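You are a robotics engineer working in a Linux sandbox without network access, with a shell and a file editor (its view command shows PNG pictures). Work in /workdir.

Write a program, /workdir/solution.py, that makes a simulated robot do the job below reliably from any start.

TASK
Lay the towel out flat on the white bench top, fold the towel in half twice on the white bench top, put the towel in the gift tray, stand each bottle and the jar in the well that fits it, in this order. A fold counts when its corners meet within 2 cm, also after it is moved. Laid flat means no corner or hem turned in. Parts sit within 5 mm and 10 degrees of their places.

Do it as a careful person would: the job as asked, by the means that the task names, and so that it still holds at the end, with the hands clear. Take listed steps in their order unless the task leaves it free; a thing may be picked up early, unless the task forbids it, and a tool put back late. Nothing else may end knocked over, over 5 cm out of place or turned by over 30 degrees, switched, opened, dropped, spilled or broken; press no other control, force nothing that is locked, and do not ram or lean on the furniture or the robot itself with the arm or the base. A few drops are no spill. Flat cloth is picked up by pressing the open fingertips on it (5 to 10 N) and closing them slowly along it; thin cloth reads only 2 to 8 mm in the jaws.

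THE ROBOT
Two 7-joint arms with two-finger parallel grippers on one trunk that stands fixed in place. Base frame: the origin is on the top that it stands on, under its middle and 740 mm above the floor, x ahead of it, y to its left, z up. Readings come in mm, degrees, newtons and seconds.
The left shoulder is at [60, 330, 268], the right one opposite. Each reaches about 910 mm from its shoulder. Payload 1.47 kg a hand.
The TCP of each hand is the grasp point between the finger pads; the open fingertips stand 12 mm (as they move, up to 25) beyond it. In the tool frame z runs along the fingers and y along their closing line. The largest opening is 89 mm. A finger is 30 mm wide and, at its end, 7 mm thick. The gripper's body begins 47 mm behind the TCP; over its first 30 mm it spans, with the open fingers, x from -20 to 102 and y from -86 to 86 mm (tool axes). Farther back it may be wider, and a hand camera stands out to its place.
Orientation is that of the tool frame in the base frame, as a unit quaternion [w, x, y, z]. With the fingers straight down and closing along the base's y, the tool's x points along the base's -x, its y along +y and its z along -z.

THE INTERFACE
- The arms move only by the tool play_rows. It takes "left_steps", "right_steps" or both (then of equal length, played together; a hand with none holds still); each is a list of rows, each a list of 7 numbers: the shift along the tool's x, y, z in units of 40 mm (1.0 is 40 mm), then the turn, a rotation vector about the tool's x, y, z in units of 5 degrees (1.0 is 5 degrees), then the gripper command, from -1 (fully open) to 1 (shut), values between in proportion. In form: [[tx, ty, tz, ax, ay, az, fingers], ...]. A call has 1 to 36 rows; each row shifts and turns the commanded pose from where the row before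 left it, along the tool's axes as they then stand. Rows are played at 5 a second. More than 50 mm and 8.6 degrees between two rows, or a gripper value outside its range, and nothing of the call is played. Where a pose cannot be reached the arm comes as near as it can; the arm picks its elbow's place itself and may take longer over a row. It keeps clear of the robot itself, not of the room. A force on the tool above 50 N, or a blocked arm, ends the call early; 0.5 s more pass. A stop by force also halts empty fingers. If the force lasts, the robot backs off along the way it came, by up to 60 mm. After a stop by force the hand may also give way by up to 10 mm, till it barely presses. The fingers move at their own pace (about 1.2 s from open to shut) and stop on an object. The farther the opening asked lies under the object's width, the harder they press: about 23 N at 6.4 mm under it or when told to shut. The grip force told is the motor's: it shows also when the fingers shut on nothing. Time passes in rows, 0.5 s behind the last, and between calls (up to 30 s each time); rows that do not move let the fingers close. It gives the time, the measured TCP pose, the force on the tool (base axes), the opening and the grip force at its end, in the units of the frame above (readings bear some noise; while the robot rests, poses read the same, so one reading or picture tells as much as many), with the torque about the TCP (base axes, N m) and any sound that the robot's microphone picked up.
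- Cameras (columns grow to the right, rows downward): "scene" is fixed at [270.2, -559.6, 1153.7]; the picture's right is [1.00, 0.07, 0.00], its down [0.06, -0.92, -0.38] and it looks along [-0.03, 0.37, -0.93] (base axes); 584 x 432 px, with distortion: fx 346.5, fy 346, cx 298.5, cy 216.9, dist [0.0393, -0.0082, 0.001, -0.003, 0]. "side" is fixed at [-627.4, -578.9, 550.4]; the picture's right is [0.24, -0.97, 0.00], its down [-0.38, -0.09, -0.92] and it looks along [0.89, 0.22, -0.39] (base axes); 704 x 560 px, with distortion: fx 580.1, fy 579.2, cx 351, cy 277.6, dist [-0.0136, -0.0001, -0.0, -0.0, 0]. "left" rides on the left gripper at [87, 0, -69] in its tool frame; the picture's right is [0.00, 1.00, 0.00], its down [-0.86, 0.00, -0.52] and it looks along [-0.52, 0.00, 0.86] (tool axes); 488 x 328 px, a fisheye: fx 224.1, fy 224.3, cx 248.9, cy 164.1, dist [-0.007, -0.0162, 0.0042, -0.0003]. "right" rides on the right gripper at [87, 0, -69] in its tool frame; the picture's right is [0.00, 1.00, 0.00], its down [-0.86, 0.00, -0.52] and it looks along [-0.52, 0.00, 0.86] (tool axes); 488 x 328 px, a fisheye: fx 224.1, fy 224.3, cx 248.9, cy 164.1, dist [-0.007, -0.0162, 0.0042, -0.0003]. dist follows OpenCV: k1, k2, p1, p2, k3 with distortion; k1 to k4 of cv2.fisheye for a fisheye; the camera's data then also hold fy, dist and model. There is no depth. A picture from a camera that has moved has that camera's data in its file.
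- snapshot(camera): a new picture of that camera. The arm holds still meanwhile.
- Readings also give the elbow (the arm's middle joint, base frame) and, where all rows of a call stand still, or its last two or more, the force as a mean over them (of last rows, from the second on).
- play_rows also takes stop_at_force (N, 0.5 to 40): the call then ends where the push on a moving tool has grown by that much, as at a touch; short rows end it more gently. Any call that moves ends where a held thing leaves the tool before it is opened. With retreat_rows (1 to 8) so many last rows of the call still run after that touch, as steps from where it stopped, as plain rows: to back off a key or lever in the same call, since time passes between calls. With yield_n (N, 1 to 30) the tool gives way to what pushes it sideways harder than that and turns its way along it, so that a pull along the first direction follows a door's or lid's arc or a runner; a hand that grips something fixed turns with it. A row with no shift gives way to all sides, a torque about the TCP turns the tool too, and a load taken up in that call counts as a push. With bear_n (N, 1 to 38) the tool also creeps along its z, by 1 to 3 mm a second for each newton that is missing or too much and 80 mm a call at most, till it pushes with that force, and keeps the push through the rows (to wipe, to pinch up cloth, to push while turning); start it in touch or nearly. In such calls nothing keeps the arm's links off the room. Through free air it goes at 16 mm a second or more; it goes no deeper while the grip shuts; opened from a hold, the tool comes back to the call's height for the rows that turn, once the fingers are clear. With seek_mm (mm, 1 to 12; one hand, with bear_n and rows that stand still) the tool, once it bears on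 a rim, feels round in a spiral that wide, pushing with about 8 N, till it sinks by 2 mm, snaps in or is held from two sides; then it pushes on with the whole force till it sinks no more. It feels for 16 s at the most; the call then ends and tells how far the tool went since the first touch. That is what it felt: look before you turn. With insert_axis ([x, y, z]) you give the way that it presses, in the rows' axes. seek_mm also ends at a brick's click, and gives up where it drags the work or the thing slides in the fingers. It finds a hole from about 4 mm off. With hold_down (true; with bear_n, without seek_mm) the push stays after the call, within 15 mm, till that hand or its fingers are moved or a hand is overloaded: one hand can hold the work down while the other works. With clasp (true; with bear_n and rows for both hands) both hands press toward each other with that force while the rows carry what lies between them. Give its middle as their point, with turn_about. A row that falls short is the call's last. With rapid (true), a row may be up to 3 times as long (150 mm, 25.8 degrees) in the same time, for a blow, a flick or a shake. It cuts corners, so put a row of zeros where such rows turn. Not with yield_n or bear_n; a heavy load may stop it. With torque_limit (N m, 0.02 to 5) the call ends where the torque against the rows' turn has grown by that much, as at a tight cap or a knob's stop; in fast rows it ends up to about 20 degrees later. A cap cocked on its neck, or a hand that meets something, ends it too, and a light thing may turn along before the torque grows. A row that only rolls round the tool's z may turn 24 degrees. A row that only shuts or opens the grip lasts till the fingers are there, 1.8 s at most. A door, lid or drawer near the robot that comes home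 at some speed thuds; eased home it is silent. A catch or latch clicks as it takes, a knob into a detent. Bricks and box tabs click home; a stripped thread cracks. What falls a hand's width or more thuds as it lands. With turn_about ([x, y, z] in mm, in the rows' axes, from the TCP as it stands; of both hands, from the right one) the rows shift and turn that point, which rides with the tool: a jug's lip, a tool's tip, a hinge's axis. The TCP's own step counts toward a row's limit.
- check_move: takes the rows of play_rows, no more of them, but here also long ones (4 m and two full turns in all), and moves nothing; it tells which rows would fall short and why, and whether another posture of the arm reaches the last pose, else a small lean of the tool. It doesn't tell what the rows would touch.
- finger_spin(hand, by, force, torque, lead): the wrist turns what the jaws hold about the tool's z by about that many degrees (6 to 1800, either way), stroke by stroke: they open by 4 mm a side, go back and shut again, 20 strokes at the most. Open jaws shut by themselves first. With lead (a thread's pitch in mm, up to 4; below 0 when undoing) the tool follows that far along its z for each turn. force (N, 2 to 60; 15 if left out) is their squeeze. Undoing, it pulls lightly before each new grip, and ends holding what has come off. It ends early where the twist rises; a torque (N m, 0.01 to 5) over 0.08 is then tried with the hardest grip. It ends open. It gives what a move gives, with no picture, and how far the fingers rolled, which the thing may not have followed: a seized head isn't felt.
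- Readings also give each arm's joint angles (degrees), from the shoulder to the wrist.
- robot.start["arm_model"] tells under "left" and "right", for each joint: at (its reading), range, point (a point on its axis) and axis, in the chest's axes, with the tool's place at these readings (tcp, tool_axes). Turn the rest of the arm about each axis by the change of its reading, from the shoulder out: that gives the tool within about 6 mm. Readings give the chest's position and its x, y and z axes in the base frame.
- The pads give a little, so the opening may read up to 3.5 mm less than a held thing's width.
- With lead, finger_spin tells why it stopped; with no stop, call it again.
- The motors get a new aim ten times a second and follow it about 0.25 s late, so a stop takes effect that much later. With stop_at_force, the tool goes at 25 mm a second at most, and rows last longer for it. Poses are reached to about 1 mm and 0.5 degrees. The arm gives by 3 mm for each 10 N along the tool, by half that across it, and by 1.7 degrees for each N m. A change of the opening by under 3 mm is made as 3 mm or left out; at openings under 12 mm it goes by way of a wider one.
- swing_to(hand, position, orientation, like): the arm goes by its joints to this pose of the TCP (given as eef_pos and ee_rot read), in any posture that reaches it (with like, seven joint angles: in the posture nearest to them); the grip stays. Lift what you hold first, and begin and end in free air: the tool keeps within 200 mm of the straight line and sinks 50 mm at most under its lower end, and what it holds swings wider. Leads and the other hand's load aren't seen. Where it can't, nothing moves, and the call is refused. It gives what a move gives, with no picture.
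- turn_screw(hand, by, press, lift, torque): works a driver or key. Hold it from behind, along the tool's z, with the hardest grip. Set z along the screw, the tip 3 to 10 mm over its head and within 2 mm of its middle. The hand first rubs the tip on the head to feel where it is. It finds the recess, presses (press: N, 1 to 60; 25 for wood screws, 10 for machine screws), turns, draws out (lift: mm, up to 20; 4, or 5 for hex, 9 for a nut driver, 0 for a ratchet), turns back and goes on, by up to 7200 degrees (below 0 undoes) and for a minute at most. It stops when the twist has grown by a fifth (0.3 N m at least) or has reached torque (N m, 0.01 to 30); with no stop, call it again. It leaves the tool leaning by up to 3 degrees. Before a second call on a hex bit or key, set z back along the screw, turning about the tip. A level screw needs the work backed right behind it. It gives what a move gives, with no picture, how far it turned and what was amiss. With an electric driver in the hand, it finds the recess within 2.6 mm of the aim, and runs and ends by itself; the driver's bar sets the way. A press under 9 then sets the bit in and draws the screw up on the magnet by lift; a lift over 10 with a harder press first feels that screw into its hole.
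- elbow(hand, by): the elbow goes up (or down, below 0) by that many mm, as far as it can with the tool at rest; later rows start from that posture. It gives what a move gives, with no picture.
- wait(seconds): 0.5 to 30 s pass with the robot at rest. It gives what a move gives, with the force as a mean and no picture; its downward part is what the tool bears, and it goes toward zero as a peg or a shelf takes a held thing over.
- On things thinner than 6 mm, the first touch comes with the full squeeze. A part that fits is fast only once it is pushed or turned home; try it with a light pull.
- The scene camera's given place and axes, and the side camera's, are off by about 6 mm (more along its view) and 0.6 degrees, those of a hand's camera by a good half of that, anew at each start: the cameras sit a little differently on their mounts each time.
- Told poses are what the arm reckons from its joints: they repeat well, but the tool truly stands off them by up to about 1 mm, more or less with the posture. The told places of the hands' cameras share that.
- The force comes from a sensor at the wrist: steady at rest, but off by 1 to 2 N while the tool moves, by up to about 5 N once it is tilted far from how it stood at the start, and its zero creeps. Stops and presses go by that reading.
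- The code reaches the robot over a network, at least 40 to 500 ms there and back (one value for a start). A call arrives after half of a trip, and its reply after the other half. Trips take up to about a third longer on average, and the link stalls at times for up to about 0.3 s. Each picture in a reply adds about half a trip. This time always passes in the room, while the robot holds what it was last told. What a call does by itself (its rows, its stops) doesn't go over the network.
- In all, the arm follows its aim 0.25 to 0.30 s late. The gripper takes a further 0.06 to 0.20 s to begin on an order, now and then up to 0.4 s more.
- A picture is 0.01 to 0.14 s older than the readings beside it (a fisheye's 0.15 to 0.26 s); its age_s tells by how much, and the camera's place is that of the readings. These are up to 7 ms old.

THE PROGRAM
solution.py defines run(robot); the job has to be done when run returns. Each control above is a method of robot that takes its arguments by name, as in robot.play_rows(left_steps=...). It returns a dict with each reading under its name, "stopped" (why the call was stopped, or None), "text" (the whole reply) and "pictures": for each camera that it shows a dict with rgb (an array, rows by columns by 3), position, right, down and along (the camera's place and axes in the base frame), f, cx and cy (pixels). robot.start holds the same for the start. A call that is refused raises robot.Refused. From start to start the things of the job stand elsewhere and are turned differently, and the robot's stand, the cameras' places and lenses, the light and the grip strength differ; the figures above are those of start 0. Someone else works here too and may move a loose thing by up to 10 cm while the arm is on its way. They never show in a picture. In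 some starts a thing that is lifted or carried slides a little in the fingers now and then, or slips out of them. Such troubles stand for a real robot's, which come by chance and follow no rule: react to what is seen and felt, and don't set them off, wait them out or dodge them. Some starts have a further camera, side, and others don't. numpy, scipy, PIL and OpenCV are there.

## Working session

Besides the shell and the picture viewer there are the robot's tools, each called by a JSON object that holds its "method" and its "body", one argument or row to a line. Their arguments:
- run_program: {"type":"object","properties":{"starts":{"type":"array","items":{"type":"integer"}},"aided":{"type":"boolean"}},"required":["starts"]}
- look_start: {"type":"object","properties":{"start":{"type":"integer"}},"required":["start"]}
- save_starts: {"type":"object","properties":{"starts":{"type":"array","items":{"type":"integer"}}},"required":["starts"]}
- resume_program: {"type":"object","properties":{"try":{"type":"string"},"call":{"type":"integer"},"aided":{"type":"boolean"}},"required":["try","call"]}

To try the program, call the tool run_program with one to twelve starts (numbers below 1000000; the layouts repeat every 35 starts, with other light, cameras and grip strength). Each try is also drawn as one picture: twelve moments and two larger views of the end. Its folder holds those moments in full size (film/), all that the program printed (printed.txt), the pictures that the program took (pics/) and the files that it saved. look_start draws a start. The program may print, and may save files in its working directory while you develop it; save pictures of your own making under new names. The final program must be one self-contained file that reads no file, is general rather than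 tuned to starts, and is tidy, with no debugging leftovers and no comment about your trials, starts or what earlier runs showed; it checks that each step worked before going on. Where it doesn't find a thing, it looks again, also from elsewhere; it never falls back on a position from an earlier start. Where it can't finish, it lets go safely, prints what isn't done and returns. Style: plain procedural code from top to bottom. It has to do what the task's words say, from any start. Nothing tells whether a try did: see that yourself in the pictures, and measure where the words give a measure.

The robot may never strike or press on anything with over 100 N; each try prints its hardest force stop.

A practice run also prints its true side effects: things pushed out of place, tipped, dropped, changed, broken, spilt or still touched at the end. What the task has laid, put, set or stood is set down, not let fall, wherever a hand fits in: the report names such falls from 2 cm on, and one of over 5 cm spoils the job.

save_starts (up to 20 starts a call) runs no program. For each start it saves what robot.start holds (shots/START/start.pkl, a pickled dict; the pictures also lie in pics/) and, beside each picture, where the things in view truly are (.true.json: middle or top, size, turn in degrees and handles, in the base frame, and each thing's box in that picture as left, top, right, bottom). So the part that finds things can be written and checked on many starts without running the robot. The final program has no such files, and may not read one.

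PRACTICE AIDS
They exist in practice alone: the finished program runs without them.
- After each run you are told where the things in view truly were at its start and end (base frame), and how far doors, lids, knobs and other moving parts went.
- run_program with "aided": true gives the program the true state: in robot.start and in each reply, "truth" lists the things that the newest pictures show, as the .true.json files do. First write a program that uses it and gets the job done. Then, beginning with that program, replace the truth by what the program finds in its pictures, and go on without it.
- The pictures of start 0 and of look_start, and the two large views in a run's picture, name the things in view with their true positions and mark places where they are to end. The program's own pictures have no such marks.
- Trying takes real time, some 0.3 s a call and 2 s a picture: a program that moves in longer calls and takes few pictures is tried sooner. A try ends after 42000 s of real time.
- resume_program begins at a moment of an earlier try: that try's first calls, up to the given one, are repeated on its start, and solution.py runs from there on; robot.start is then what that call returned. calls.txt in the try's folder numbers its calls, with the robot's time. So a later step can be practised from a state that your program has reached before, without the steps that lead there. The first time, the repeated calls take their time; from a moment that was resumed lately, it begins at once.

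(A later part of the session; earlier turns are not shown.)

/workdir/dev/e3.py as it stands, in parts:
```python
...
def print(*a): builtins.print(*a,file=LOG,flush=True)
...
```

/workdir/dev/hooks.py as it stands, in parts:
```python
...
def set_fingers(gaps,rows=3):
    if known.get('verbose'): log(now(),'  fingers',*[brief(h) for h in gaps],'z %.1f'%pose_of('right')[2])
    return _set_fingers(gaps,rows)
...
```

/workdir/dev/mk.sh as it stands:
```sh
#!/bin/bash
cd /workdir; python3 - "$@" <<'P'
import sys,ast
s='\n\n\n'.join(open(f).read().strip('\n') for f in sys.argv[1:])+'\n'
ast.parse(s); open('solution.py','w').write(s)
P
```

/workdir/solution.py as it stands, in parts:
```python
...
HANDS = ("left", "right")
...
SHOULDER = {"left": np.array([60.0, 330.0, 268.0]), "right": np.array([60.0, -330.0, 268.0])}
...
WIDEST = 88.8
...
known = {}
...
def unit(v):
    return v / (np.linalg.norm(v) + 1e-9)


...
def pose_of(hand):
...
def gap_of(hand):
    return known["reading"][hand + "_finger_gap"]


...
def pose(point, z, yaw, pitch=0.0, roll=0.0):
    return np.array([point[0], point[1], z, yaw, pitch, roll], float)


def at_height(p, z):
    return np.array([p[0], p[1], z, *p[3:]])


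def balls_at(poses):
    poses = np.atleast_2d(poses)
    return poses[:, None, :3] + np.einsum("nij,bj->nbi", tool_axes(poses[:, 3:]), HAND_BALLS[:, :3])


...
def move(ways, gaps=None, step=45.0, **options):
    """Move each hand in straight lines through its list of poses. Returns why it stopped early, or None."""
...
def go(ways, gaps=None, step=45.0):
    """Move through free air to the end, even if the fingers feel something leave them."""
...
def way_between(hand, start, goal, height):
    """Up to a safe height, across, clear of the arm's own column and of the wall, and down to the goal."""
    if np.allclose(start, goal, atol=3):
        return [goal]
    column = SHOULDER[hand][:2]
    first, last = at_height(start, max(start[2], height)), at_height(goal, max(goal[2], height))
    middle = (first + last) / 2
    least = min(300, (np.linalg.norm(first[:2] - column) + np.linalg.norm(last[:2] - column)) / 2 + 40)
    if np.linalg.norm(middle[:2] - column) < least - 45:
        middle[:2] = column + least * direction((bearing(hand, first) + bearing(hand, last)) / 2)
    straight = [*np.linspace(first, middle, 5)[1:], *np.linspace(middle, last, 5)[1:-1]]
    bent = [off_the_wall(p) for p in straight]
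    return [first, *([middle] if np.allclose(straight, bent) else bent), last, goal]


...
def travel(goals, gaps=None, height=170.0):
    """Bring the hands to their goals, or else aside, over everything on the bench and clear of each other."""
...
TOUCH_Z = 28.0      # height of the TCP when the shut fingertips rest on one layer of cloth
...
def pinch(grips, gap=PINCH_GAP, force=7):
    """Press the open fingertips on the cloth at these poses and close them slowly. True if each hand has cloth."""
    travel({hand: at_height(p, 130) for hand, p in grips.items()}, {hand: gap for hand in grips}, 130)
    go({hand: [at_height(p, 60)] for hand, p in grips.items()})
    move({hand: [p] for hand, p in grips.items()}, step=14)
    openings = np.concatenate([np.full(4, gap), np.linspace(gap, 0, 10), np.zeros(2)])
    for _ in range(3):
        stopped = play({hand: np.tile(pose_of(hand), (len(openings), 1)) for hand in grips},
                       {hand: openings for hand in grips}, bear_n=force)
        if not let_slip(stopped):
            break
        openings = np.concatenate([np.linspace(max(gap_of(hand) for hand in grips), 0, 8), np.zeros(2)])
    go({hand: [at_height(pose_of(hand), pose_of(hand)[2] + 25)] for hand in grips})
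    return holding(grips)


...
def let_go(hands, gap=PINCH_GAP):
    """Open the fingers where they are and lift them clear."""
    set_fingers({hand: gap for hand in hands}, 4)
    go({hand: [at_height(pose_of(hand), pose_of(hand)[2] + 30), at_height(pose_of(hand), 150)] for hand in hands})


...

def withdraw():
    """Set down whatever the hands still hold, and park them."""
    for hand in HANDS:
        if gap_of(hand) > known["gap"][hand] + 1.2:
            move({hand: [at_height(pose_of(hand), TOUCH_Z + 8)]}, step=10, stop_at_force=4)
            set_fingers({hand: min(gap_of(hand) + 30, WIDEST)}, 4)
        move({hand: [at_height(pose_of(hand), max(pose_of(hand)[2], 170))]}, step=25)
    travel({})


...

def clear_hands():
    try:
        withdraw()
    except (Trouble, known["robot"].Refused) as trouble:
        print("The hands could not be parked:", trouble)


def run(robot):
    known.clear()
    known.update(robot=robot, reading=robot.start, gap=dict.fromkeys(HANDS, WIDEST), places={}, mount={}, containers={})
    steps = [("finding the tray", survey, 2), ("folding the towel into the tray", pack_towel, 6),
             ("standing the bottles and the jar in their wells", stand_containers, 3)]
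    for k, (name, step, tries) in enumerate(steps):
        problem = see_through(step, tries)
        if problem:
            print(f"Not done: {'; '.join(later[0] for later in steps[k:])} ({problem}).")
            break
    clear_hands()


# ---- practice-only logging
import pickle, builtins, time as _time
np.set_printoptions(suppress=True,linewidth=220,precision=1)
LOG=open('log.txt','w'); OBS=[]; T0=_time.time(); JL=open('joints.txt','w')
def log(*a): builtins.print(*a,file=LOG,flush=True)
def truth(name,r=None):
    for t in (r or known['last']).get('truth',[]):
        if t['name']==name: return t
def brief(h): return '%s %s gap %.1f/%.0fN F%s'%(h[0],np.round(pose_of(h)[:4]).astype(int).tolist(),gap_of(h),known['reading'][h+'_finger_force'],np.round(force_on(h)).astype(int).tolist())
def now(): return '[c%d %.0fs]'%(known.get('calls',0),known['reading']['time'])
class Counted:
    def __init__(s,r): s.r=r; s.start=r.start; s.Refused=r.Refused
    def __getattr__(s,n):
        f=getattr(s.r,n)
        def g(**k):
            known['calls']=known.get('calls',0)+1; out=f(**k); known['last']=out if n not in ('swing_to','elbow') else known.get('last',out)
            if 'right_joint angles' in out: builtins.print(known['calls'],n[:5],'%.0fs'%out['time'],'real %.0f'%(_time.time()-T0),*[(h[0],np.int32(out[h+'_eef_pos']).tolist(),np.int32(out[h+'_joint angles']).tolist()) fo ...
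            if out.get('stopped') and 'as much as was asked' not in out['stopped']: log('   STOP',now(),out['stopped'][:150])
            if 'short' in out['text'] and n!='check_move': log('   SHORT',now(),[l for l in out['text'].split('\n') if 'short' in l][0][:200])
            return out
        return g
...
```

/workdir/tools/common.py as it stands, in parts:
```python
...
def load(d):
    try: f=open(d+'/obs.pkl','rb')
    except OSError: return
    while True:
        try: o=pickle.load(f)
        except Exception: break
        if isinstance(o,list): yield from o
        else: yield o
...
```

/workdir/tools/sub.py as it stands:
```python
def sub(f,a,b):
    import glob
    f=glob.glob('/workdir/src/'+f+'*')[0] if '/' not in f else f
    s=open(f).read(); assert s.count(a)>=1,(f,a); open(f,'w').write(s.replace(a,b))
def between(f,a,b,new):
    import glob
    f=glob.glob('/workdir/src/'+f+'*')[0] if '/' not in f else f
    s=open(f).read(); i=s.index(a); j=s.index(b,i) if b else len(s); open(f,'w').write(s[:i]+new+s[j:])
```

```bash
cd /workdir && sed -n 268,292p src/p8_containers.py; cat tools/sub.py; cat tools/brief.sh; cat /tmp/t3.py; cat dev/hooks.py | head -150
```

```text
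        if not taken:
            set_fingers({"right": plan["width"] + JAW_PLAY}, 3)
    held = pose_of("right")
    if taken:
        cap = cap_depth(picture("right"), name)
        go({"right": [at_height(held, held[2] + 20)]}, step=15)
        return {**plan, "ahead": to_frame(held[[0, 1, 3]], found["frame"])[0], "cap": cap}
    go({"right": [at_height(held, above[2]), off_the_column(above)]}, step=25)
    return None


def carry(name, plan, stops):
    """Carry a container through these poses, no higher than it and the hand need to pass over the other containers."""
    way = in_rows({"right": [pose_of("right")] * 2 + stops}, 25)["right"]
    load = np.column_stack([plan["round"] * direction(np.arange(0, 360, 30)).T, np.full(12, -plan["hold"])])
    heights = np.full(len(way), plan["hold"] + CARRY_FOOT)
    for k, p in enumerate(way):
        points = np.vstack([hand_points(plan["width"]) @ tool_axes(p[3:]).T, load, load * [0.5, 0.5, 1]])
        for middle, radius, top in others_than(name):
            near = points[np.linalg.norm(p[:2] + points[:, :2] - middle, axis=1) < radius + 12]
            heights[k] = max(heights[k], top + 15 - near[:, 2].min(initial=np.inf))
    way[:, 2] = maximum_filter1d(heights, 3)
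    go({"right": list(way)}, step=26)


def sub(f,a,b):
    import glob
    f=glob.glob('/workdir/src/'+f+'*')[0] if '/' not in f else f
    s=open(f).read(); assert s.count(a)>=1,(f,a); open(f,'w').write(s.replace(a,b))
def between(f,a,b,new):
    import glob
    f=glob.glob('/workdir/src/'+f+'*')[0] if '/' not in f else f
    s=open(f).read(); i=s.index(a); j=s.index(b,i) if b else len(s); open(f,'w').write(s[:i]+new+s[j:])
#!/bin/bash
cd /workdir; for d in runs/$1_*; do echo "== $d spreads $(grep -c 'look area' $d/log.txt) wall $(grep -o "wall \[.*\]" $d/joints.txt | tr -d 'wal[],' | awk 'BEGIN{a=999}{if($1<a)a=$1;if($2<a)a=$2}END{print a}')"; grep -E "stagger|False|Trouble|Error|STOP|SHORT|ASIDE|DRAW|fetch|end None|WOUND|NOT reach" $d/log.txt | grep -vE "look area|raise Trouble" | sed 's/np.float64//g; s/, /,/g; s/; the commanded.*//; s/stopped in //' | cut -c1-${W:-130}; done
TRIES=3
# ---- practice-only logging
import pickle, builtins, time as _time
np.set_printoptions(suppress=True,linewidth=220,precision=1)
LOG=open('log.txt','w'); OBS=[]; T0=_time.time(); JL=open('joints.txt','w')
def log(*a): builtins.print(*a,file=LOG,flush=True)
def truth(name,r=None):
    for t in (r or known['last']).get('truth',[]):
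        if t['name']==name: return t
def brief(h): return '%s %s gap %.1f/%.0fN F%s'%(h[0],np.round(pose_of(h)[:4]).astype(int).tolist(),gap_of(h),known['reading'][h+'_finger_force'],np.round(force_on(h)).astype(int).tolist())
def now(): return '[c%d %.0fs]'%(known.get('calls',0),known['reading']['time'])
class Counted:
    def __init__(s,r): s.r=r; s.start=r.start; s.Refused=r.Refused
    def __getattr__(s,n):
        f=getattr(s.r,n)
        def g(**k):
            known['calls']=known.get('calls',0)+1; out=f(**k); known['last']=out if n not in ('swing_to','elbow') else known.get('last',out)
            if 'right_joint angles' in out: builtins.print(known['calls'],n[:5],'%.0fs'%out['time'],'real %.0f'%(_time.time()-T0),*[(h[0],np.int32(out[h+'_eef_pos']).tolist(),np.int32(out[h+'_joint angles']).tolist()) for h in HANDS],'wall',[int(min(999,wall_distance(out[h+'_elbow']))) for h in HANDS],file=JL,flush=True)
            if out.get('stopped') and 'as much as was asked' not in out['stopped']: log('   STOP',now(),out['stopped'][:150])
            if 'short' in out['text'] and n!='check_move': log('   SHORT',now(),[l for l in out['text'].split('\n') if 'short' in l][0][:200])
            return out
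        return g
def record(cam,name,tag,**more):
    OBS.append(dict(cam=cam,truth=truth('towel'),all=known['last'].get('truth'),tag=tag,name=name,call=known.get('calls',0),poses={h:pose_of(h) for h in HANDS},**more))
    with open('obs.pkl','ab') as f: pickle.dump(OBS[-1],f)
def tw():
    t=truth('towel'); return t and (np.int32(t['own_corners']).tolist(),t['lies_open'],t['top_z'])
def wrap_fn(name,after):
    if name not in globals(): return
    f=globals()[name]
    def g(*a,**k):
        out=f(*a,**k); after(out,*a,**k); return out
    globals()[name]=g
def _look(out,*a,**k):
    record(out['picture'],'hand','top',centre=out['centre'])
    log(now(),'#%d look'%(len(OBS)-1),'area %.2f'%(out['area']/TOWEL_LONG/TOWEL_SHORT),out['whole'],tw())
wrap_fn('look_at_towel',_look)
def _pinch(out,grips,*a,**k):
    log(now(),' pinch',out,*[brief(h) for h in grips])
    with open('grips.pkl','ab') as f: pickle.dump((len(OBS)-1,grips),f)
wrap_fn('pinch',_pinch)
wrap_fn('pull_taut',lambda out,*a,**k: log(now(),' span %.0f'%out,*[brief(h) for h in HANDS]))
def _lg(hands,*a,**k):
    log(now(),' let_go',*[brief(h) for h in hands]); return _let_go(hands,*a,**k)
_let_go=let_go; let_go=_lg
def shot(c,tag):
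    cam=picture(c); record(cam,c,tag); log(now(),'#%d'%(len(OBS)-1),tag,tw()); return cam
def begin_aided(robot):
    robot=Counted(robot); r=robot.start
    known.update(robot=robot,reading=r,last=r,gap={h:(r[h+'_finger_gap'] if r[h+'_finger_gap']>15 else 0) for h in HANDS},places={},mount={})
    b=truth('white bench top'); known['bench']=np.array([*b['top'][:2],b['yaw']+90])
    known['tray']=np.array([*to_base(known['bench'],40,-350),b['yaw']+90])
def begin_plain(robot):
    robot=Counted(robot); r=robot.start
    known.update(robot=robot,reading=r,last=r,gap={h:(r[h+'_finger_gap'] if r[h+'_finger_gap']>15 else 0) for h in HANDS},places={},mount={},containers={})
TN={"shampoo bottle":'small shampoo bottle',"conditioner bottle":'round conditioner bottle',"jar":'small mask jar'}
def tpos(name):
    t=truth(TN.get(name,name)); return t and (t['centre'],t['yaw'],t['tilt'])
def f1(v): return None if v is None else np.round(np.asarray(v,float),1).tolist()
wrap_fn('look_at_tray',lambda out,*a,**k: log(now(),'tray',f1(known['tray']),tpos('gift tray')))
wrap_fn('calibrate_right_camera',lambda out,*a,**k: log(now(),'mount',np.round(known['mount']['right'],2).tolist(),f1(out[:,:2])))
wrap_fn('look_at_container',lambda out,name,*a,**k: (record(lastpic(),'right','cont',what=name),log(now(),'look',name,out and (f1(out['frame']),out['floor'],out['lying'],f1(out.get('lean',0))),tpos(name))))
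wrap_fn('take_container',lambda out,name,*a,**k: log(now(),'take',name,out and (f1(out['grip']),f1(out['width']),out['seat'],'m',f1(out['margin']),'ahead',f1(out['ahead'])),brief('right')))
wrap_fn('seat_container',lambda out,name,*a,**k: log(now(),'seat',name,out,brief('right')))
wrap_fn('set_aside',lambda out,name,plan: log(now(),'ASIDE',name,f1(plan['spare']),tpos(name)))
wrap_fn('draw_from_tray',lambda out,name: log(now(),'DRAW',name,tpos(name)))
wrap_fn('look_at_well',lambda out,name,*a,**k: log(now(),'well',name,out,f1(well_of(name)),tpos(name)))
wrap_fn('reachable',lambda out,*a,**k: out or log(now(),'NOT reachable',known['last']['text'][:300].replace('\n',' ')))
_set_fingers=set_fingers
def set_fingers(gaps,rows=3):
    if known.get('verbose'): log(now(),'  fingers',*[brief(h) for h in gaps],'z %.1f'%pose_of('right')[2])
    return _set_fingers(gaps,rows)
def guarded(f):
    try: f()
    except Exception:
        import traceback; log(now(),traceback.format_exc()[-900:])
def tcorners():
    t=truth('towel')
    if not t: return None
    c=np.array(t['own_corners']); al,ac=to_frame(known['tray'],c); return np.round(np.column_stack([al,ac,c[:,2]])).astype(int).tolist()
def tspread():
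    t=truth('towel')
    if not t: return None
    c=np.array(t['own_corners'])[:,:2]; return round(np.linalg.norm(c[:,None]-c,axis=-1).max())
def _even(out,o):
    if len(o):
        w=[np.ptp(o[abs(o[:,1]-s)<3,0]) for s in o[:,1].max()-np.arange(20,300,20) if (abs(o[:,1]-s)<3).any()]
        log(now(),'strip',out,'len %.0f w %.0f..%.0f'%(np.ptp(o[:,1]),min(w),max(w)),tcorners())
wrap_fn('strip_is_even',_even)
wrap_fn('look_from_right',lambda out,point,*a: record(lastpic(),'hand','top',centre=np.array(point)))
wrap_fn('plan_first_fold',lambda out,*a: log(now(),'plan1',out and (f1(out[0]['frame']),f1(list(out[0]['yaws'].values())),out[0]['splay'],f1(to_frame(known['tray'],out[1]['right'][-1]))),tcorners()))
wrap_fn('end_on_rim',lambda out,*a: log(now(),'end',f1(out),f1(known['tray']),tcorners()))
wrap_fn('press_and_slide',lambda out,a,*r: log(now(),' slide',f1(a[-1]-a[0]),tcorners(),tspread()))
wrap_fn('take_end',lambda out,*a: log(now(),'take_end',out,brief('right'),tcorners()))
wrap_fn('plan_landing',lambda out,*a: log(now(),'landing',f1(out)))
wrap_fn('fold_second',lambda out,*a: log(now(),'FOLD2',tcorners(),tspread()))
wrap_fn('gather',lambda out,*a: log(now(),'gather',out,brief('right'),tcorners(),tspread()))
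wrap_fn('draw_into_tray',lambda out,*a: log(now(),'CARRY',out,tcorners(),tspread()))
def _packet(out,point,toward,z,*a):
    pic=lastpic(); record(pic,'hand','top',centre=np.array(point)); t=towel_in(pic,point,330,z); tt=truth('towel')
    if t: r=cv2.minAreaRect(t['outline'].astype(np.float32)); log(now(),'packet',out is not None,f1(to_frame(known['tray'],t['centre'])),f1(sorted(r[1])),'fill %.2f'%(t['area']/np.prod(r[1])),None if out is None else f1(out[2]),'true',tt and f1(to_frame(known['tray'],np.array(tt['centre']))),tspread())
wrap_fn('look_at_packet',_packet)
def lastpic(): return known['pic']
wrap_fn('picture',lambda out,*a: known.update(pic=out))
wrap_fn('survey',lambda out: open('known.txt','w').write(repr(dict(tray=known['tray'].tolist(),bench=known['bench'].tolist(),mount=known['mount']['right'].tolist(),wells={k:[float(x) for x in v] for k,v in known['wells'].items()}))))
def restore(robot,K):
    begin_plain(robot); known.update(tray=np.array(K['tray']),bench=np.array(K['bench']),mount={'right':np.array(K['mount'])},wells=K['wells']); open('known.txt','w').write(repr(K))
def _stag(out,pic,packet,z):
    record(lastpic(),'right','corner',packet=packet,z=z,tray=known['tray']); log(now(),'#%d stagger'%(len(OBS)-1),f1(out),prel(packet))
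def prel(packet):
    t=truth('towel')
    if not t: return None
    c=np.array(t['own_corners']); c=c[np.argsort(c[:,2])]; a,b=to_frame(packet,c); return [[round(a[k]-a[0]),round(b[k]-b[0]),round(c[k,2])] for k in range(4)],tspread()
wrap_fn('stagger_in',_stag)
wrap_fn('pack_towel',lambda out: log(now(),'PACK',out,tspread()))
wrap_fn('fetch',lambda out,*a: log(now(),'fetch'))
wrap_fn('clear_hands',lambda out: log(now(),'clear_hands'))
_see=see_through
def see_through(step,tries):
    def logged():
        try: return step()
        except Exception:
            import traceback; log(now(),traceback.format_exc()[-700:]); raise
    return _see(logged,min(tries,known.get('tries',TRIES)))
TRIES=1
_run=run
def run(robot):
    robot=Counted(robot)
    guarded(lambda: _run(robot))
wrap_fn('unwind',lambda out,h: abs(known['reading'][h+'_joint angles'][2])>=30 and log(now(),'STILL WOUND',h,known['reading'][h+'_joint angles']))

wrap_fn('landing_way',lambda out,*a: sys._getframe(2).f_code.co_name=='fold_second' and (record(lastpic(),'hand','top',centre=to_base(known['tray'],a[0],a[1]-60)),log(now(),'aim',f1(a),tcorners())))
import sys
wrap_fn('cap_depth',lambda out,pic,name: log(now(),'capd',name,out))
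_cap_in=cap_in
def cap_in(pic,name,near,*a,**k):
    out=_cap_in(pic,name,near,*a,**k)
    if sys._getframe(1).f_code.co_name=='stands_upright': log(now(),'parallax',name,None if out is None else '%.1f'%np.linalg.norm(out[:2]-near))
    return out
```

```bash
cd /workdir && sed -n 30,42p runs/106_start106/joints.txt | cut -c1-220; grep -l "SHORT" runs/*/log.txt | tail -20; grep -h "SHORT" runs/09*/log.txt runs/10*/log.txt | cut -c1-200
```

```text
43 swing 95s real 162 ('l', [265, 534, 379], [-8, -39, -22, 122, -14, 94, -27]) ('r', [305, 6, 399], [50, -17, 9, 108, -10, 81, 64]) wall [828, 488]
44 play_ 101s real 167 ('l', [356, 318, 129], [-5, -26, 7, 159, 4, 47, 31]) ('r', [407, -132, 129], [65, -6, -35, 140, -4, 44, -120]) wall [758, 508]
45 play_ 102s real 168 ('l', [356, 318, 60], [-5, -13, 9, 163, 3, 30, 33]) ('r', [407, -133, 60], [65, 5, -35, 143, 6, 32, -128]) wall [694, 562]
46 play_ 104s real 171 ('l', [357, 317, 32], [-6, -6, 9, 164, 2, 22, 34]) ('r', [407, -134, 33], [67, 11, -36, 143, 14, 28, -134]) wall [659, 589]
47 play_ 114s real 236 ('l', [360, 317, 29], [-6, -5, 9, 164, 3, 21, 33]) ('r', [409, -131, 30], [66, 12, -34, 143, 15, 26, -135]) wall [654, 592]
48 play_ 116s real 243 ('l', [357, 317, 50], [-6, -11, 9, 163, 4, 27, 32]) ('r', [407, -134, 51], [68, 7, -37, 143, 8, 30, -130]) wall [682, 571]
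49 play_ 119s real 254 ('l', [341, 221, 490], [0, -25, 13, 96, 6, 108, 40]) ('r', [341, -223, 489], [63, -29, -24, 96, -12, 110, -111]) wall [757, 411]
50 wait 120s real 258 ('l', [341, 221, 490], [0, -25, 13, 96, 6, 108, 40]) ('r', [342, -223, 489], [63, -28, -24, 95, -12, 110, -111]) wall [757, 411]
51 play_ 122s real 265 ('l', [339, 252, 490], [-1, -27, 10, 97, 4, 109, 36]) ('r', [339, -252, 490], [61, -32, -26, 97, -14, 111, -113]) wall [764, 398]
52 wait 124s real 270 ('l', [340, 252, 490], [-1, -27, 10, 97, 4, 109, 36]) ('r', [339, -252, 489], [61, -32, -26, 97, -14, 111, -113]) wall [764, 398]
53 play_ 129s real 287 ('l', [622, 288, 264], [-3, 17, 9, 88, -3, 73, 33]) ('r', [623, -211, 265], [51, 28, -52, 84, 22, 78, -149]) wall [538, 542]
54 play_ 133s real 301 ('l', [297, 288, 34], [1, -19, 11, 174, 9, 24, 30]) ('r', [298, -209, 34], [64, -16, -45, 168, -27, 25, -101]) wall [723, 450]
55 play_ 134s real 304 ('l', [298, 289, 33], [1, -18, 11, 174, 9, 24, 30]) ('r', [298, -210, 32], [64, -16, -45, 168, -27, 25, -102]) wall [720, 451]
runs/018_start27/log.txt
runs/022_start27/log.txt
runs/024_start27/log.txt
runs/035_start27/log.txt
runs/038_start27/log.txt
runs/064_start4/log.txt
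runs/090_start104/log.txt
runs/091_start44/log.txt
runs/101_start37/log.txt
runs/106_start106/log.txt
   SHORT [c7 18s] right hand out of reach, approached as far as the arm can: row 10 (row 10: the arm is stretched; short by 3.0 mm and 0.0 degrees)
   SHORT [c10 27s] right hand out of reach, approached as far as the arm can: row 11 (row 11: the arm is stretched; short by 12.0 mm and 0.0 degrees)
   SHORT [c4 9s] right hand out of reach, approached as far as the arm can: row 5 (row 5: the arm is stretched; short by 9.0 mm and 0.0 degrees)
   SHORT [c7 16s] right hand out of reach, approached as far as the arm can: row 9 (row 9: the arm is stretched; short by 8.0 mm and 0.0 degrees)
   SHORT [c10 24s] right hand out of reach, approached as far as the arm can: row 9 (row 9: the arm is stretched; short by 7.0 mm and 0.0 degrees)
   SHORT [c243 589s] right hand out of reach, approached as far as the arm can: row 5 (row 5: the arm can't take that pose from this posture; short by 0.0 mm and 0.0 degrees)
   SHORT [c36 81s] right hand out of reach, approached as far as the arm can: row 3 (row 3: the arm is stretched; short by 21.0 mm and 0.0 degrees)
   SHORT [c38 84s] right hand out of reach, approached as far as the arm can: row 1 (row 1: the arm is stretched; short by 9.0 mm and 0.0 degrees)
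   SHORT [c39 85s] right hand out of reach, approached as far as the arm can: row 1 (row 1: the arm is stretched; short by 11.0 mm and 0.0 degrees)
```

```bash
cd /workdir && grep -E "^(2[6-9]|3[0-9]|4[0-2]) " runs/106_start106/joints.txt | cut -c1-220; grep -E "^(24[0-5]) " runs/101_start37/joints.txt | cut -c1-220; python3 - <<'P'
import pickle,glob
d=pickle.load(open(glob.glob('/workdir/shots/*/start.pkl')[0],'rb'))
for j in d['arm_model']['right']['joints'] if 'joints' in d['arm_model']['right'] else d['arm_model']['right'].items(): print(j)
P
```

```text
26 swing 49s real 41 ('l', [261, 179, 402], [-1, -57, 23, 129, 12, 92, 30]) ('r', [265, -534, 380], [-37, -35, -4, 123, -2, 92, -41]) wall [897, 585]
27 play_ 56s real 46 ('l', [263, 534, 379], [-9, -39, -22, 122, -14, 94, -27]) ('r', [259, 324, 128], [-78, -68, 111, 54, 60, 86, 45]) wall [827, 684]
28 play_ 57s real 49 ('l', [263, 534, 379], [-9, -39, -22, 122, -14, 94, -27]) ('r', [260, 324, 61], [-76, -72, 113, 59, 63, 79, 43]) wall [827, 696]
29 play_ 58s real 56 ('l', [263, 534, 379], [-9, -39, -22, 122, -14, 94, -27]) ('r', [260, 324, 33], [-76, -75, 114, 60, 64, 77, 43]) wall [827, 698]
30 play_ 64s real 79 ('l', [263, 534, 379], [-9, -39, -22, 122, -14, 94, -27]) ('r', [260, 325, 31], [-76, -75, 114, 60, 64, 76, 43]) wall [827, 697]
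31 play_ 65s real 83 ('l', [263, 534, 379], [-9, -39, -22, 122, -14, 94, -27]) ('r', [260, 324, 50], [-76, -73, 113, 60, 63, 78, 43]) wall [827, 697]
32 play_ 70s real 105 ('l', [263, 534, 379], [-9, -39, -22, 122, -14, 94, -27]) ('r', [377, -227, 569], [-47, -13, 47, 64, 12, 124, 6]) wall [827, 562]
33 play_ 73s real 117 ('l', [263, 534, 379], [-9, -39, -22, 122, -14, 94, -27]) ('r', [380, -226, 567], [-48, -14, 48, 65, 12, 123, 5]) wall [827, 565]
34 play_ 79s real 139 ('l', [263, 534, 379], [-9, -39, -22, 122, -14, 94, -27]) ('r', [380, 312, 37], [-100, -79, 122, 35, 57, 81, 49]) wall [827, 579]
35 play_ 81s real 149 ('l', [263, 534, 379], [-9, -39, -22, 122, -14, 94, -27]) ('r', [381, 311, 36], [-99, -78, 122, 37, 57, 80, 49]) wall [827, 584]
36 play_ 83s real 153 ('l', [263, 534, 379], [-9, -39, -22, 122, -14, 94, -27]) ('r', [380, 310, 128], [-108, -75, 122, 20, 55, 92, 55]) wall [827, 545]
37 play_ 84s real 153 ('l', [263, 534, 379], [-9, -39, -22, 122, -14, 94, -27]) ('r', [380, 310, 128], [-108, -75, 122, 20, 55, 92, 55]) wall [827, 545]
38 play_ 85s real 155 ('l', [263, 534, 379], [-9, -39, -22, 122, -14, 94, -27]) ('r', [379, 309, 140], [-107, -73, 125, 22, 51, 92, 54]) wall [827, 552]
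39 play_ 86s real 156 ('l', [265, 535, 379], [-8, -39, -22, 122, -14, 94, -27]) ('r', [377, 305, 159], [-108, -72, 126, 21, 50, 94, 55]) wall [825, 548]
41 play_ 91s real 159 ('l', [265, 534, 379], [-8, -39, -22, 122, -14, 94, -27]) ('r', [305, 7, 399], [-60, 25, 137, 107, -32, 89, 82]) wall [828, 448]
240 play_ 586s real 1370 ('l', [264, 535, 379], [-15, -38, -18, 123, -11, 93, -31]) ('r', [453, -463, 118], [80, 4, -99, 137, 7, 43, 56]) wall [770, 576]
241 play_ 587s real 1371 ('l', [264, 535, 379], [-15, -38, -18, 123, -11, 93, -31]) ('r', [451, -463, 118], [81, 6, -100, 137, 8, 43, 55]) wall [770, 576]
242 play_ 589s real 1373 ('l', [264, 535, 379], [-15, -38, -18, 123, -11, 93, -31]) ('r', [453, -462, 105], [81, -4, -99, 138, -6, 41, 66]) wall [770, 583]
243 play_ 606s real 1402 ('l', [264, 535, 379], [-15, -38, -18, 123, -11, 93, -31]) ('r', [451, -463, 101], [79, -5, -97, 139, -8, 40, 69]) wall [770, 586]
244 play_ 608s real 1404 ('l', [264, 535, 379], [-15, -38, -18, 123, -11, 93, -31]) ('r', [451, -463, 104], [80, -6, -98, 137, -9, 42, 69]) wall [770, 586]
245 play_ 609s real 1406 ('l', [264, 535, 379], [-15, -38, -18, 123, -11, 93, -31]) ('r', [452, -463, 101], [81, -7, -100, 138, -11, 41, 70]) wall [770, 586]
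('at', [-87.06, -14.39, -1.49, 107.72, -0.38, 86.66, 91.51])
('range', [[-175.0, 175.0], [-116.0, 118.0], [-175.0, 175.0], [-3.0, 181.0], [-175.0, 175.0], [-95.0, 178.0], [-175.0, 175.0]])
('point', [[60.0, -330.0, 0.0], [60.0, -330.0, 0.0], [56.3, -257.3, 283.8], [57.5, -308.1, 296.9], [66.2, -654.4, 354.3], [66.2, -654.4, 354.3], [68.2, -730.4, 257.3]])
('axis', [[0.0, 0.0, 1.0], [0.9987, 0.0513, 0.0], [-0.0127, 0.2482, 0.9686], [0.9996, 0.0261, 0.0064], [0.0265, -0.998, -0.0582], [0.9997, 0.0265, -0.0002], [-0.0002, 0.0, -1.0]])
('slides', [False, False, False, False, False, False, False])
('tcp', [68.2, -730.4, 107.5])
('tool_axes', [[-1.0, -0.0002, 0.0002], [-0.0002, 1.0, 0.0], [-0.0002, 0.0, -1.0]])
```

```bash
cd /workdir && cp -r src dev/src_106
python3 - <<'P'
exec(open('/workdir/tools/sub.py').read())
sub('p1','''def balls_at(poses):''','''def raised(hand, p, z):
    """A pose raised to at least this height. An arm that is almost stretched is drawn in as it rises."""
    out, rise = p[:2] - SHOULDER[hand][:2], max(z - p[2], 0)
    return pose(p[:2] - np.clip(np.linalg.norm(out) - 680, 0, rise / 3) * unit(out), p[2] + rise, *p[3:])


def balls_at(poses):''')
sub('p1','first, last = at_height(start, max(start[2], height)), at_height(goal, max(goal[2], height))','first, last = raised(hand, start, height), raised(hand, goal, height)')
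sub('p5','go({hand: [at_height(pose_of(hand), pose_of(hand)[2] + 30), at_height(pose_of(hand), 150)] for hand in hands})',
 'go({hand: [at_height(pose_of(hand), pose_of(hand)[2] + 30), raised(hand, pose_of(hand), 150)] for hand in hands})')
sub('p5','travel({hand: at_height(p, 130) for hand, p in grips.items()}, {hand: gap for hand in grips}, 130)','travel({hand: raised(hand, p, 130) for hand, p in grips.items()}, {hand: gap for hand in grips}, 130)')
between('p9','def withdraw','','''def clear_hands():
    """Set down whatever the hands still hold, and park them. Returns what went wrong, or None."""
    try:
        for hand in HANDS:
            if gap_of(hand) > known["gap"][hand] + 1.2:
                move({hand: [at_height(pose_of(hand), TOUCH_Z + 8)]}, step=10, stop_at_force=4)
                set_fingers({hand: min(gap_of(hand) + 30, WIDEST)}, 4)
            move({hand: [raised(hand, pose_of(hand), 170)]}, step=25)
        travel({})
    except (Trouble, known["robot"].Refused) as trouble:
        return str(trouble)
    return None


def see_through(step, tries):
    """Repeat a step until it has worked, clearing the hands after any trouble. Returns what went wrong last, or None."""
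    for _ in range(tries):
        try:
            if step():
                return None
            problem = "it did not come out right"
        except (Trouble, ValueError, known["robot"].Refused) as trouble:
            problem = str(trouble)
            clear_hands()
    return problem


def run(robot):
    known.clear()
    known.update(robot=robot, reading=robot.start, gap=dict.fromkeys(HANDS, WIDEST), places={}, mount={}, containers={})
    steps = [("finding the tray", survey, 2), ("folding the towel into the tray", pack_towel, 6),
             ("standing the bottles and the jar in their wells", stand_containers, 3)]
    for k, (name, step, tries) in enumerate(steps):
        problem = see_through(step, tries)
        if problem:
            print(f"Not done: {'; '.join(later[0] for later in steps[k:])} ({problem}).")
            break
    problem = clear_hands()
    if problem:
        print(f"The hands could not be parked ({problem}).")
''')
P
echo 'TRIES=4' > /tmp/t3.py
dev/mk.sh src/p*.py; python3 - <<'P'
import ast,re
s=open('/workdir/solution.py').read(); t=ast.parse(s)
names=[n.id for n in ast.walk(t) if isinstance(n,ast.Name) and isinstance(n.ctx,ast.Load)]
defs=[n.name for n in t.body if isinstance(n,(ast.FunctionDef,ast.ClassDef))]
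for n in t.body:
    if isinstance(n,ast.Assign):
        defs+=[x.id for tg in n.targets for x in ast.walk(tg) if isinstance(x,ast.Name)]
    if isinstance(n,(ast.Import,ast.ImportFrom)): defs+=[a.asname or a.name for a in n.names]
print('unused',[d for d in defs if d not in names])
for f in [n for n in ast.walk(t) if isinstance(n,ast.FunctionDef)]:
    loads={n.id for n in ast.walk(f) if isinstance(n,ast.Name) and isinstance(n.ctx,ast.Load)}
    st={n.id for n in ast.walk(f) if isinstance(n,ast.Name) and isinstance(n.ctx,ast.Store)}|{a.arg for a in f.args.args}
    u=st-loads-{'_'}
    if u: print(f.name,u)
print([(i+1,len(l)) for i,l in enumerate(s.split('\n')) if len(l)>120])
P
dev/mk.sh src/p*.py dev/hooks.py /tmp/t3.py
```

```text
unused ['OTHER']
look_at_tray {'attempt'}
run {'name'}
[(150, 121), (182, 124), (349, 125), (364, 123), (550, 122), (616, 126), (690, 121), (769, 125), (808, 123), (901, 122), (902, 122), (949, 122), (967, 122), (1032, 122), (1238, 127), (1293, 121), (1303, 121), (1398, 125), (1414, 122), (1444, 122), (1450, 124), (1507, 123), (1621, 124), (1627, 127), (1639, 122), (1640, 123), (1713, 124), (1724, 123), (1780, 122), (1879, 121), (1885, 125), (1919, 121)]
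```

{"method": "run_program", "body": {
  "starts": [144,150,152,157,159,160,162,163,164,168,169,170],
  "aided": true
}}

```text
start 144: the program ran to its end; ended at 1221 s after 523 calls; force stops 0; side effects: none; picture: runs/107_start144/film.png
truly, at the start (base frame, mm): towel middle [363.0, 371.0, 19.0], its own corners [[389.0, 316.0, 3.0], [444.0, 416.0, 3.0], [225.0, 452.0, 3.0], [351.0, 237.0, 4.0]], 33% lying open; white bench top top [320.0, 150.0, 0.0], turned -90.0 degrees; tray top [328.0, -200.0, 5.0], turned -90.0 degrees; round conditioner bottle middle [426.0, -450.0, 44.0], turned 12.0 degrees; small shampoo bottle middle [576.0, -286.0, 51.0], turned 63.0 degrees; small mask jar middle [82.0, -226.0, 23.0], turned -134.0 degrees; gift tray middle [360.0, -200.0, 13.0], turned -90.0 degrees
truly, at the end (base frame, mm): towel middle [329.0, -198.0, 16.0], its own corners [[431.0, -133.0, 17.0], [430.0, -127.0, 12.0], [419.0, -136.0, 29.0], [433.0, -133.0, 28.0]], 26% lying open; white bench top top [320.0, 150.0, 0.0], turned -90.0 degrees; tray top [328.0, -201.0, 5.0], turned -90.0 degrees; round conditioner bottle middle [501.0, -133.0, 49.0], turned -63.0 degrees; small shampoo bottle middle [500.0, -194.0, 56.0], turned 91.0 degrees; small mask jar middle [500.0, -265.0, 28.0], turned -74.0 degrees

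start 150: the program ran to its end; ended at 594 s after 306 calls; force stops 0; side effects: none; picture: runs/107_start150/film.png
truly, at the start (base frame, mm): towel middle [265.0, 341.0, 21.0], its own corners [[268.0, 257.0, 3.0], [357.0, 360.0, 4.0], [165.0, 452.0, 3.0], [229.0, 219.0, 17.0]], 28% lying open; white bench top top [320.0, 150.0, 0.0], turned -90.0 degrees; tray top [328.0, -200.0, 5.0], turned -90.0 degrees; round conditioner bottle middle [411.0, -377.0, 44.0], turned 1.0 degrees; small shampoo bottle middle [289.0, -393.0, 51.0], turned -80.0 degrees; small mask jar middle [201.0, -412.0, 23.0], turned -58.0 degrees; gift tray middle [360.0, -200.0, 13.0], turned -90.0 degrees
truly, at the end (base frame, mm): towel middle [328.0, -199.0, 16.0], its own corners [[433.0, -133.0, 19.0], [419.0, -138.0, 26.0], [429.0, -132.0, 8.0], [431.0, -135.0, 14.0]], 26% lying open; white bench top top [320.0, 150.0, 0.0], turned -90.0 degrees; tray top [328.0, -200.0, 5.0], turned -90.0 degrees; round conditioner bottle middle [500.0, -133.0, 49.0], turned -74.0 degrees; small shampoo bottle middle [501.0, -194.0, 56.0], turned -90.0 degrees; small mask jar middle [500.0, -263.0, 28.0], turned -88.0 degrees

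start 152: the program ran to its end; ended at 855 s after 426 calls; force stops 0; side effects: none; picture: runs/107_start152/film.png
truly, at the start (base frame, mm): towel middle [368.0, 357.0, 21.0], its own corners [[393.0, 301.0, 3.0], [444.0, 408.0, 5.0], [223.0, 407.0, 3.0], [402.0, 242.0, 22.0]], 30% lying open; white bench top top [320.0, 150.0, 0.0], turned -90.0 degrees; tray top [328.0, -200.0, 5.0], turned -90.0 degrees; round conditioner bottle middle [333.0, -428.0, 44.0], turned 117.0 degrees; small shampoo bottle middle [507.0, -384.0, 51.0], turned 97.0 degrees; small mask jar middle [419.0, -396.0, 23.0], turned 87.0 degrees; gift tray middle [360.0, -200.0, 13.0], turned -90.0 degrees
truly, at the end (base frame, mm): towel middle [328.0, -205.0, 16.0], its own corners [[431.0, -140.0, 8.0], [432.0, -142.0, 13.0], [430.0, -139.0, 19.0], [421.0, -142.0, 26.0]], 26% lying open; white bench top top [320.0, 150.0, 0.0], turned -90.0 degrees; tray top [326.0, -206.0, 5.0], turned -89.0 degrees; round conditioner bottle middle [498.0, -137.0, 49.0], turned 46.0 degrees; small shampoo bottle middle [497.0, -198.0, 56.0], turned 91.0 degrees; small mask jar middle [498.0, -267.0, 28.0], turned 88.0 degrees

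start 157: the program ran to its end; ended at 469 s after 260 calls; force stops 0; side effects: none; picture: runs/107_start157/film.png
truly, at the start (base frame, mm): towel middle [352.0, 314.0, 20.0], its own corners [[336.0, 255.0, 3.0], [442.0, 315.0, 3.0], [275.0, 443.0, 3.0], [313.0, 202.0, 22.0]], 30% lying open; white bench top top [320.0, 150.0, 0.0], turned -90.0 degrees; tray top [328.0, -200.0, 5.0], turned -90.0 degrees; round conditioner bottle middle [307.0, -365.0, 44.0], turned 56.0 degrees; small shampoo bottle middle [336.0, -447.0, 51.0], turned 92.0 degrees; small mask jar middle [216.0, -411.0, 23.0], turned -122.0 degrees; gift tray middle [360.0, -200.0, 13.0], turned -90.0 degrees
truly, at the end (base frame, mm): towel middle [325.0, -200.0, 18.0], its own corners [[430.0, -135.0, 19.0], [418.0, -138.0, 27.0], [428.0, -134.0, 8.0], [427.0, -136.0, 14.0]], 25% lying open; white bench top top [320.0, 150.0, 0.0], turned -90.0 degrees; tray top [327.0, -200.0, 5.0], turned -90.0 degrees; round conditioner bottle middle [498.0, -133.0, 49.0], turned 86.0 degrees; small shampoo bottle middle [499.0, -194.0, 56.0], turned 88.0 degrees; small mask jar middle [498.0, -264.0, 28.0], turned -151.0 degrees

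start 159: the program ran to its end; ended at 632 s after 315 calls; force stops 0; side effects: none; picture: runs/107_start159/film.png
truly, at the start (base frame, mm): towel middle [273.0, 413.0, 20.0], its own corners [[292.0, 345.0, 3.0], [353.0, 453.0, 4.0], [109.0, 484.0, 4.0], [290.0, 306.0, 27.0]], 33% lying open; white bench top top [320.0, 150.0, 0.0], turned -90.0 degrees; tray top [328.0, -200.0, 5.0], turned -90.0 degrees; round conditioner bottle middle [399.0, -403.0, 44.0], turned 40.0 degrees; small shampoo bottle middle [288.0, -354.0, 51.0], turned -13.0 degrees; small mask jar middle [179.0, -388.0, 23.0], turned -160.0 degrees; gift tray middle [360.0, -200.0, 13.0], turned -90.0 degrees
truly, at the end (base frame, mm): towel middle [328.0, -199.0, 17.0], its own corners [[431.0, -132.0, 8.0], [432.0, -135.0, 13.0], [431.0, -136.0, 19.0], [419.0, -139.0, 32.0]], 25% lying open; white bench top top [320.0, 150.0, 0.0], turned -90.0 degrees; tray top [328.0, -200.0, 5.0], turned -90.0 degrees; round conditioner bottle middle [499.0, -134.0, 49.0], turned -35.0 degrees; small shampoo bottle middle [500.0, -195.0, 56.0], turned -90.0 degrees; small mask jar middle [500.0, -264.0, 28.0], turned -94.0 degrees

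start 160: the program ran to its end; ended at 1752 s after 636 calls; force stops 0; side effects: none; picture: runs/107_start160/film.png
truly, at the start (base frame, mm): towel middle [364.0, 165.0, 21.0], its own corners [[330.0, 96.0, 3.0], [453.0, 175.0, 3.0], [300.0, 272.0, 3.0], [333.0, 47.0, 26.0]], 27% lying open; white bench top top [320.0, -50.0, 0.0], turned -90.0 degrees; tray top [328.0, -400.0, 5.0], turned -90.0 degrees; round conditioner bottle middle [527.0, -576.0, 44.0], turned -106.0 degrees; small shampoo bottle middle [126.0, -589.0, 51.0], turned 117.0 degrees; small mask jar middle [317.0, -627.0, 23.0], turned 176.0 degrees
truly, at the end (base frame, mm): towel middle [330.0, -402.0, 17.0], its own corners [[432.0, -334.0, 14.0], [431.0, -331.0, 8.0], [423.0, -339.0, 32.0], [429.0, -337.0, 28.0]], 26% lying open; white bench top top [320.0, -50.0, 0.0], turned -90.0 degrees; tray top [328.0, -402.0, 5.0], turned -90.0 degrees; round conditioner bottle middle [501.0, -335.0, 49.0], turned -168.0 degrees; small shampoo bottle middle [500.0, -395.0, 56.0], turned 90.0 degrees; small mask jar middle [500.0, -465.0, 28.0], turned 133.0 degrees; gift tray middle [360.0, -402.0, 13.0], turned -90.0 degrees

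start 162: the program ran to its end; ended at 537 s after 267 calls; force stops 0; side effects: none; picture: runs/107_start162/film.png
truly, at the start (base frame, mm): towel middle [361.0, 425.0, 22.0], its own corners [[334.0, 350.0, 3.0], [443.0, 436.0, 3.0], [296.0, 558.0, 3.0], [290.0, 335.0, 27.0]], 29% lying open; white bench top top [320.0, 150.0, 0.0], turned -90.0 degrees; tray top [328.0, -200.0, 5.0], turned -90.0 degrees; round conditioner bottle middle [212.0, -394.0, 44.0], turned 12.0 degrees; small shampoo bottle middle [460.0, -436.0, 51.0], turned -86.0 degrees; small mask jar middle [288.0, -393.0, 23.0], turned 85.0 degrees; gift tray middle [360.0, -200.0, 13.0], turned -90.0 degrees
truly, at the end (base frame, mm): towel middle [330.0, -199.0, 18.0], its own corners [[422.0, -134.0, 28.0], [431.0, -132.0, 18.0], [428.0, -134.0, 14.0], [427.0, -128.0, 8.0]], 26% lying open; white bench top top [320.0, 150.0, 0.0], turned -90.0 degrees; tray top [328.0, -200.0, 5.0], turned -90.0 degrees; round conditioner bottle middle [501.0, -133.0, 49.0], turned -44.0 degrees; small shampoo bottle middle [500.0, -194.0, 56.0], turned -91.0 degrees; small mask jar middle [501.0, -264.0, 28.0], turned 25.0 degrees

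start 163: the program ran to its end; ended at 414 s after 207 calls; force stops 0; side effects: none; picture: runs/107_start163/film.png
truly, at the start (base frame, mm): towel middle [289.0, -48.0, 19.0], its own corners [[289.0, -122.0, 3.0], [379.0, -31.0, 3.0], [157.0, 77.0, 5.0], [266.0, -161.0, 21.0]], 34% lying open; white bench top top [320.0, -250.0, 0.0], turned -90.0 degrees; tray top [328.0, -600.0, 5.0], turned -90.0 degrees; round conditioner bottle middle [94.0, -728.0, 44.0], turned 70.0 degrees; small shampoo bottle middle [559.0, -755.0, 51.0], turned -16.0 degrees; small mask jar middle [105.0, -637.0, 23.0], turned 85.0 degrees; gift tray middle [360.0, -600.0, 13.0], turned -90.0 degrees
truly, at the end (base frame, mm): towel middle [329.0, -600.0, 16.0], its own corners [[423.0, -537.0, 27.0], [433.0, -534.0, 18.0], [430.0, -532.0, 13.0], [430.0, -527.0, 8.0]], 26% lying open; white bench top top [320.0, -250.0, 0.0], turned -90.0 degrees; tray top [328.0, -602.0, 5.0], turned -90.0 degrees; round conditioner bottle middle [500.0, -536.0, 49.0], turned 71.0 degrees; small shampoo bottle middle [501.0, -596.0, 56.0], turned -89.0 degrees; small mask jar middle [501.0, -666.0, 28.0], turned 55.0 degrees; gift tray middle [360.0, -602.0, 13.0], turned -90.0 degrees

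start 164: the program ran to its end; ended at 894 s after 345 calls; force stops 0; side effects: none; picture: runs/107_start164/film.png
truly, at the start (base frame, mm): towel middle [362.0, 338.0, 20.0], its own corners [[360.0, 276.0, 3.0], [450.0, 357.0, 3.0], [230.0, 455.0, 4.0], [360.0, 234.0, 28.0]], 31% lying open; white bench top top [320.0, 50.0, 0.0], turned -90.0 degrees; tray top [328.0, -300.0, 5.0], turned -90.0 degrees; round conditioner bottle middle [471.0, -473.0, 44.0], turned 115.0 degrees; small shampoo bottle middle [337.0, -534.0, 51.0], turned 95.0 degrees; small mask jar middle [149.0, -493.0, 23.0], turned -165.0 degrees
truly, at the end (base frame, mm): towel middle [327.0, -297.0, 17.0], its own corners [[426.0, -224.0, 8.0], [430.0, -233.0, 12.0], [432.0, -234.0, 18.0], [420.0, -235.0, 25.0]], 26% lying open; white bench top top [320.0, 50.0, 0.0], turned -90.0 degrees; tray top [329.0, -296.0, 5.0], turned -90.0 degrees; round conditioner bottle middle [502.0, -233.0, 49.0], turned 39.0 degrees; small shampoo bottle middle [501.0, -292.0, 56.0], turned 90.0 degrees; small mask jar middle [500.0, -362.0, 28.0], turned 165.0 degrees

start 168: the program ran to its end; ended at 608 s after 265 calls; force stops 0; side effects: none; picture: runs/107_start168/film.png
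truly, at the start (base frame, mm): towel middle [320.0, -81.0, 19.0], its own corners [[341.0, -143.0, 3.0], [403.0, -37.0, 3.0], [157.0, -15.0, 4.0], [335.0, -211.0, 9.0]], 34% lying open; white bench top top [320.0, -250.0, 0.0], turned -90.0 degrees; tray top [328.0, -600.0, 5.0], turned -90.0 degrees; round conditioner bottle middle [322.0, -775.0, 44.0], turned -122.0 degrees; small shampoo bottle middle [65.0, -732.0, 51.0], turned -86.0 degrees; small mask jar middle [143.0, -752.0, 23.0], turned 177.0 degrees
truly, at the end (base frame, mm): towel middle [331.0, -601.0, 17.0], its own corners [[433.0, -535.0, 21.0], [423.0, -539.0, 26.0], [426.0, -526.0, 8.0], [432.0, -536.0, 15.0]], 26% lying open; white bench top top [320.0, -250.0, 0.0], turned -90.0 degrees; tray top [328.0, -603.0, 5.0], turned -90.0 degrees; round conditioner bottle middle [501.0, -536.0, 49.0], turned -152.0 degrees; small shampoo bottle middle [501.0, -595.0, 56.0], turned -90.0 degrees; small mask jar middle [500.0, -665.0, 28.0], turned 147.0 degrees; gift tray middle [360.0, -603.0, 13.0], turned -90.0 degrees

start 169: the program ran to its end; ended at 634 s after 329 calls; force stops 0; side effects: none; picture: runs/107_start169/film.png
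truly, at the start (base frame, mm): towel middle [375.0, 219.0, 21.0], its own corners [[397.0, 158.0, 3.0], [449.0, 272.0, 3.0], [253.0, 290.0, 3.0], [409.0, 106.0, 23.0]], 28% lying open; white bench top top [320.0, -50.0, 0.0], turned -90.0 degrees; tray top [328.0, -400.0, 5.0], turned -90.0 degrees; round conditioner bottle middle [296.0, -552.0, 44.0], turned 23.0 degrees; small shampoo bottle middle [95.0, -541.0, 51.0], turned 91.0 degrees; small mask jar middle [188.0, -565.0, 23.0], turned -7.0 degrees
truly, at the end (base frame, mm): towel middle [327.0, -401.0, 17.0], its own corners [[432.0, -338.0, 19.0], [420.0, -339.0, 26.0], [430.0, -337.0, 8.0], [430.0, -340.0, 14.0]], 25% lying open; white bench top top [320.0, -50.0, 0.0], turned -90.0 degrees; tray top [327.0, -401.0, 5.0], turned -90.0 degrees; round conditioner bottle middle [499.0, -333.0, 49.0], turned -22.0 degrees; small shampoo bottle middle [500.0, -393.0, 56.0], turned 91.0 degrees; small mask jar middle [501.0, -464.0, 28.0], turned -37.0 degrees; gift tray middle [359.0, -401.0, 13.0], turned -90.0 degrees

start 170: the program ran to its end; ended at 614 s after 259 calls; force stops 0; side effects: none; picture: runs/107_start170/film.png
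truly, at the start (base frame, mm): towel middle [342.0, 324.0, 20.0], its own corners [[326.0, 255.0, 3.0], [431.0, 329.0, 3.0], [225.0, 442.0, 5.0], [328.0, 214.0, 25.0]], 31% lying open; white bench top top [320.0, 50.0, 0.0], turned -90.0 degrees; tray top [328.0, -300.0, 5.0], turned -90.0 degrees; round conditioner bottle middle [371.0, -496.0, 44.0], turned -96.0 degrees; small shampoo bottle middle [253.0, -473.0, 51.0], turned 161.0 degrees; small mask jar middle [131.0, -464.0, 23.0], turned -71.0 degrees; gift tray middle [360.0, -300.0, 13.0], turned -90.0 degrees
truly, at the end (base frame, mm): towel middle [328.0, -294.0, 17.0], its own corners [[419.0, -233.0, 28.0], [432.0, -228.0, 19.0], [432.0, -231.0, 14.0], [434.0, -228.0, 8.0]], 26% lying open; white bench top top [320.0, 50.0, 0.0], turned -90.0 degrees; tray top [329.0, -297.0, 5.0], turned -90.0 degrees; round conditioner bottle middle [501.0, -231.0, 49.0], turned -156.0 degrees; small shampoo bottle middle [502.0, -292.0, 56.0], turned 90.0 degrees; small mask jar middle [502.0, -363.0, 28.0], turned -116.0 degrees
```

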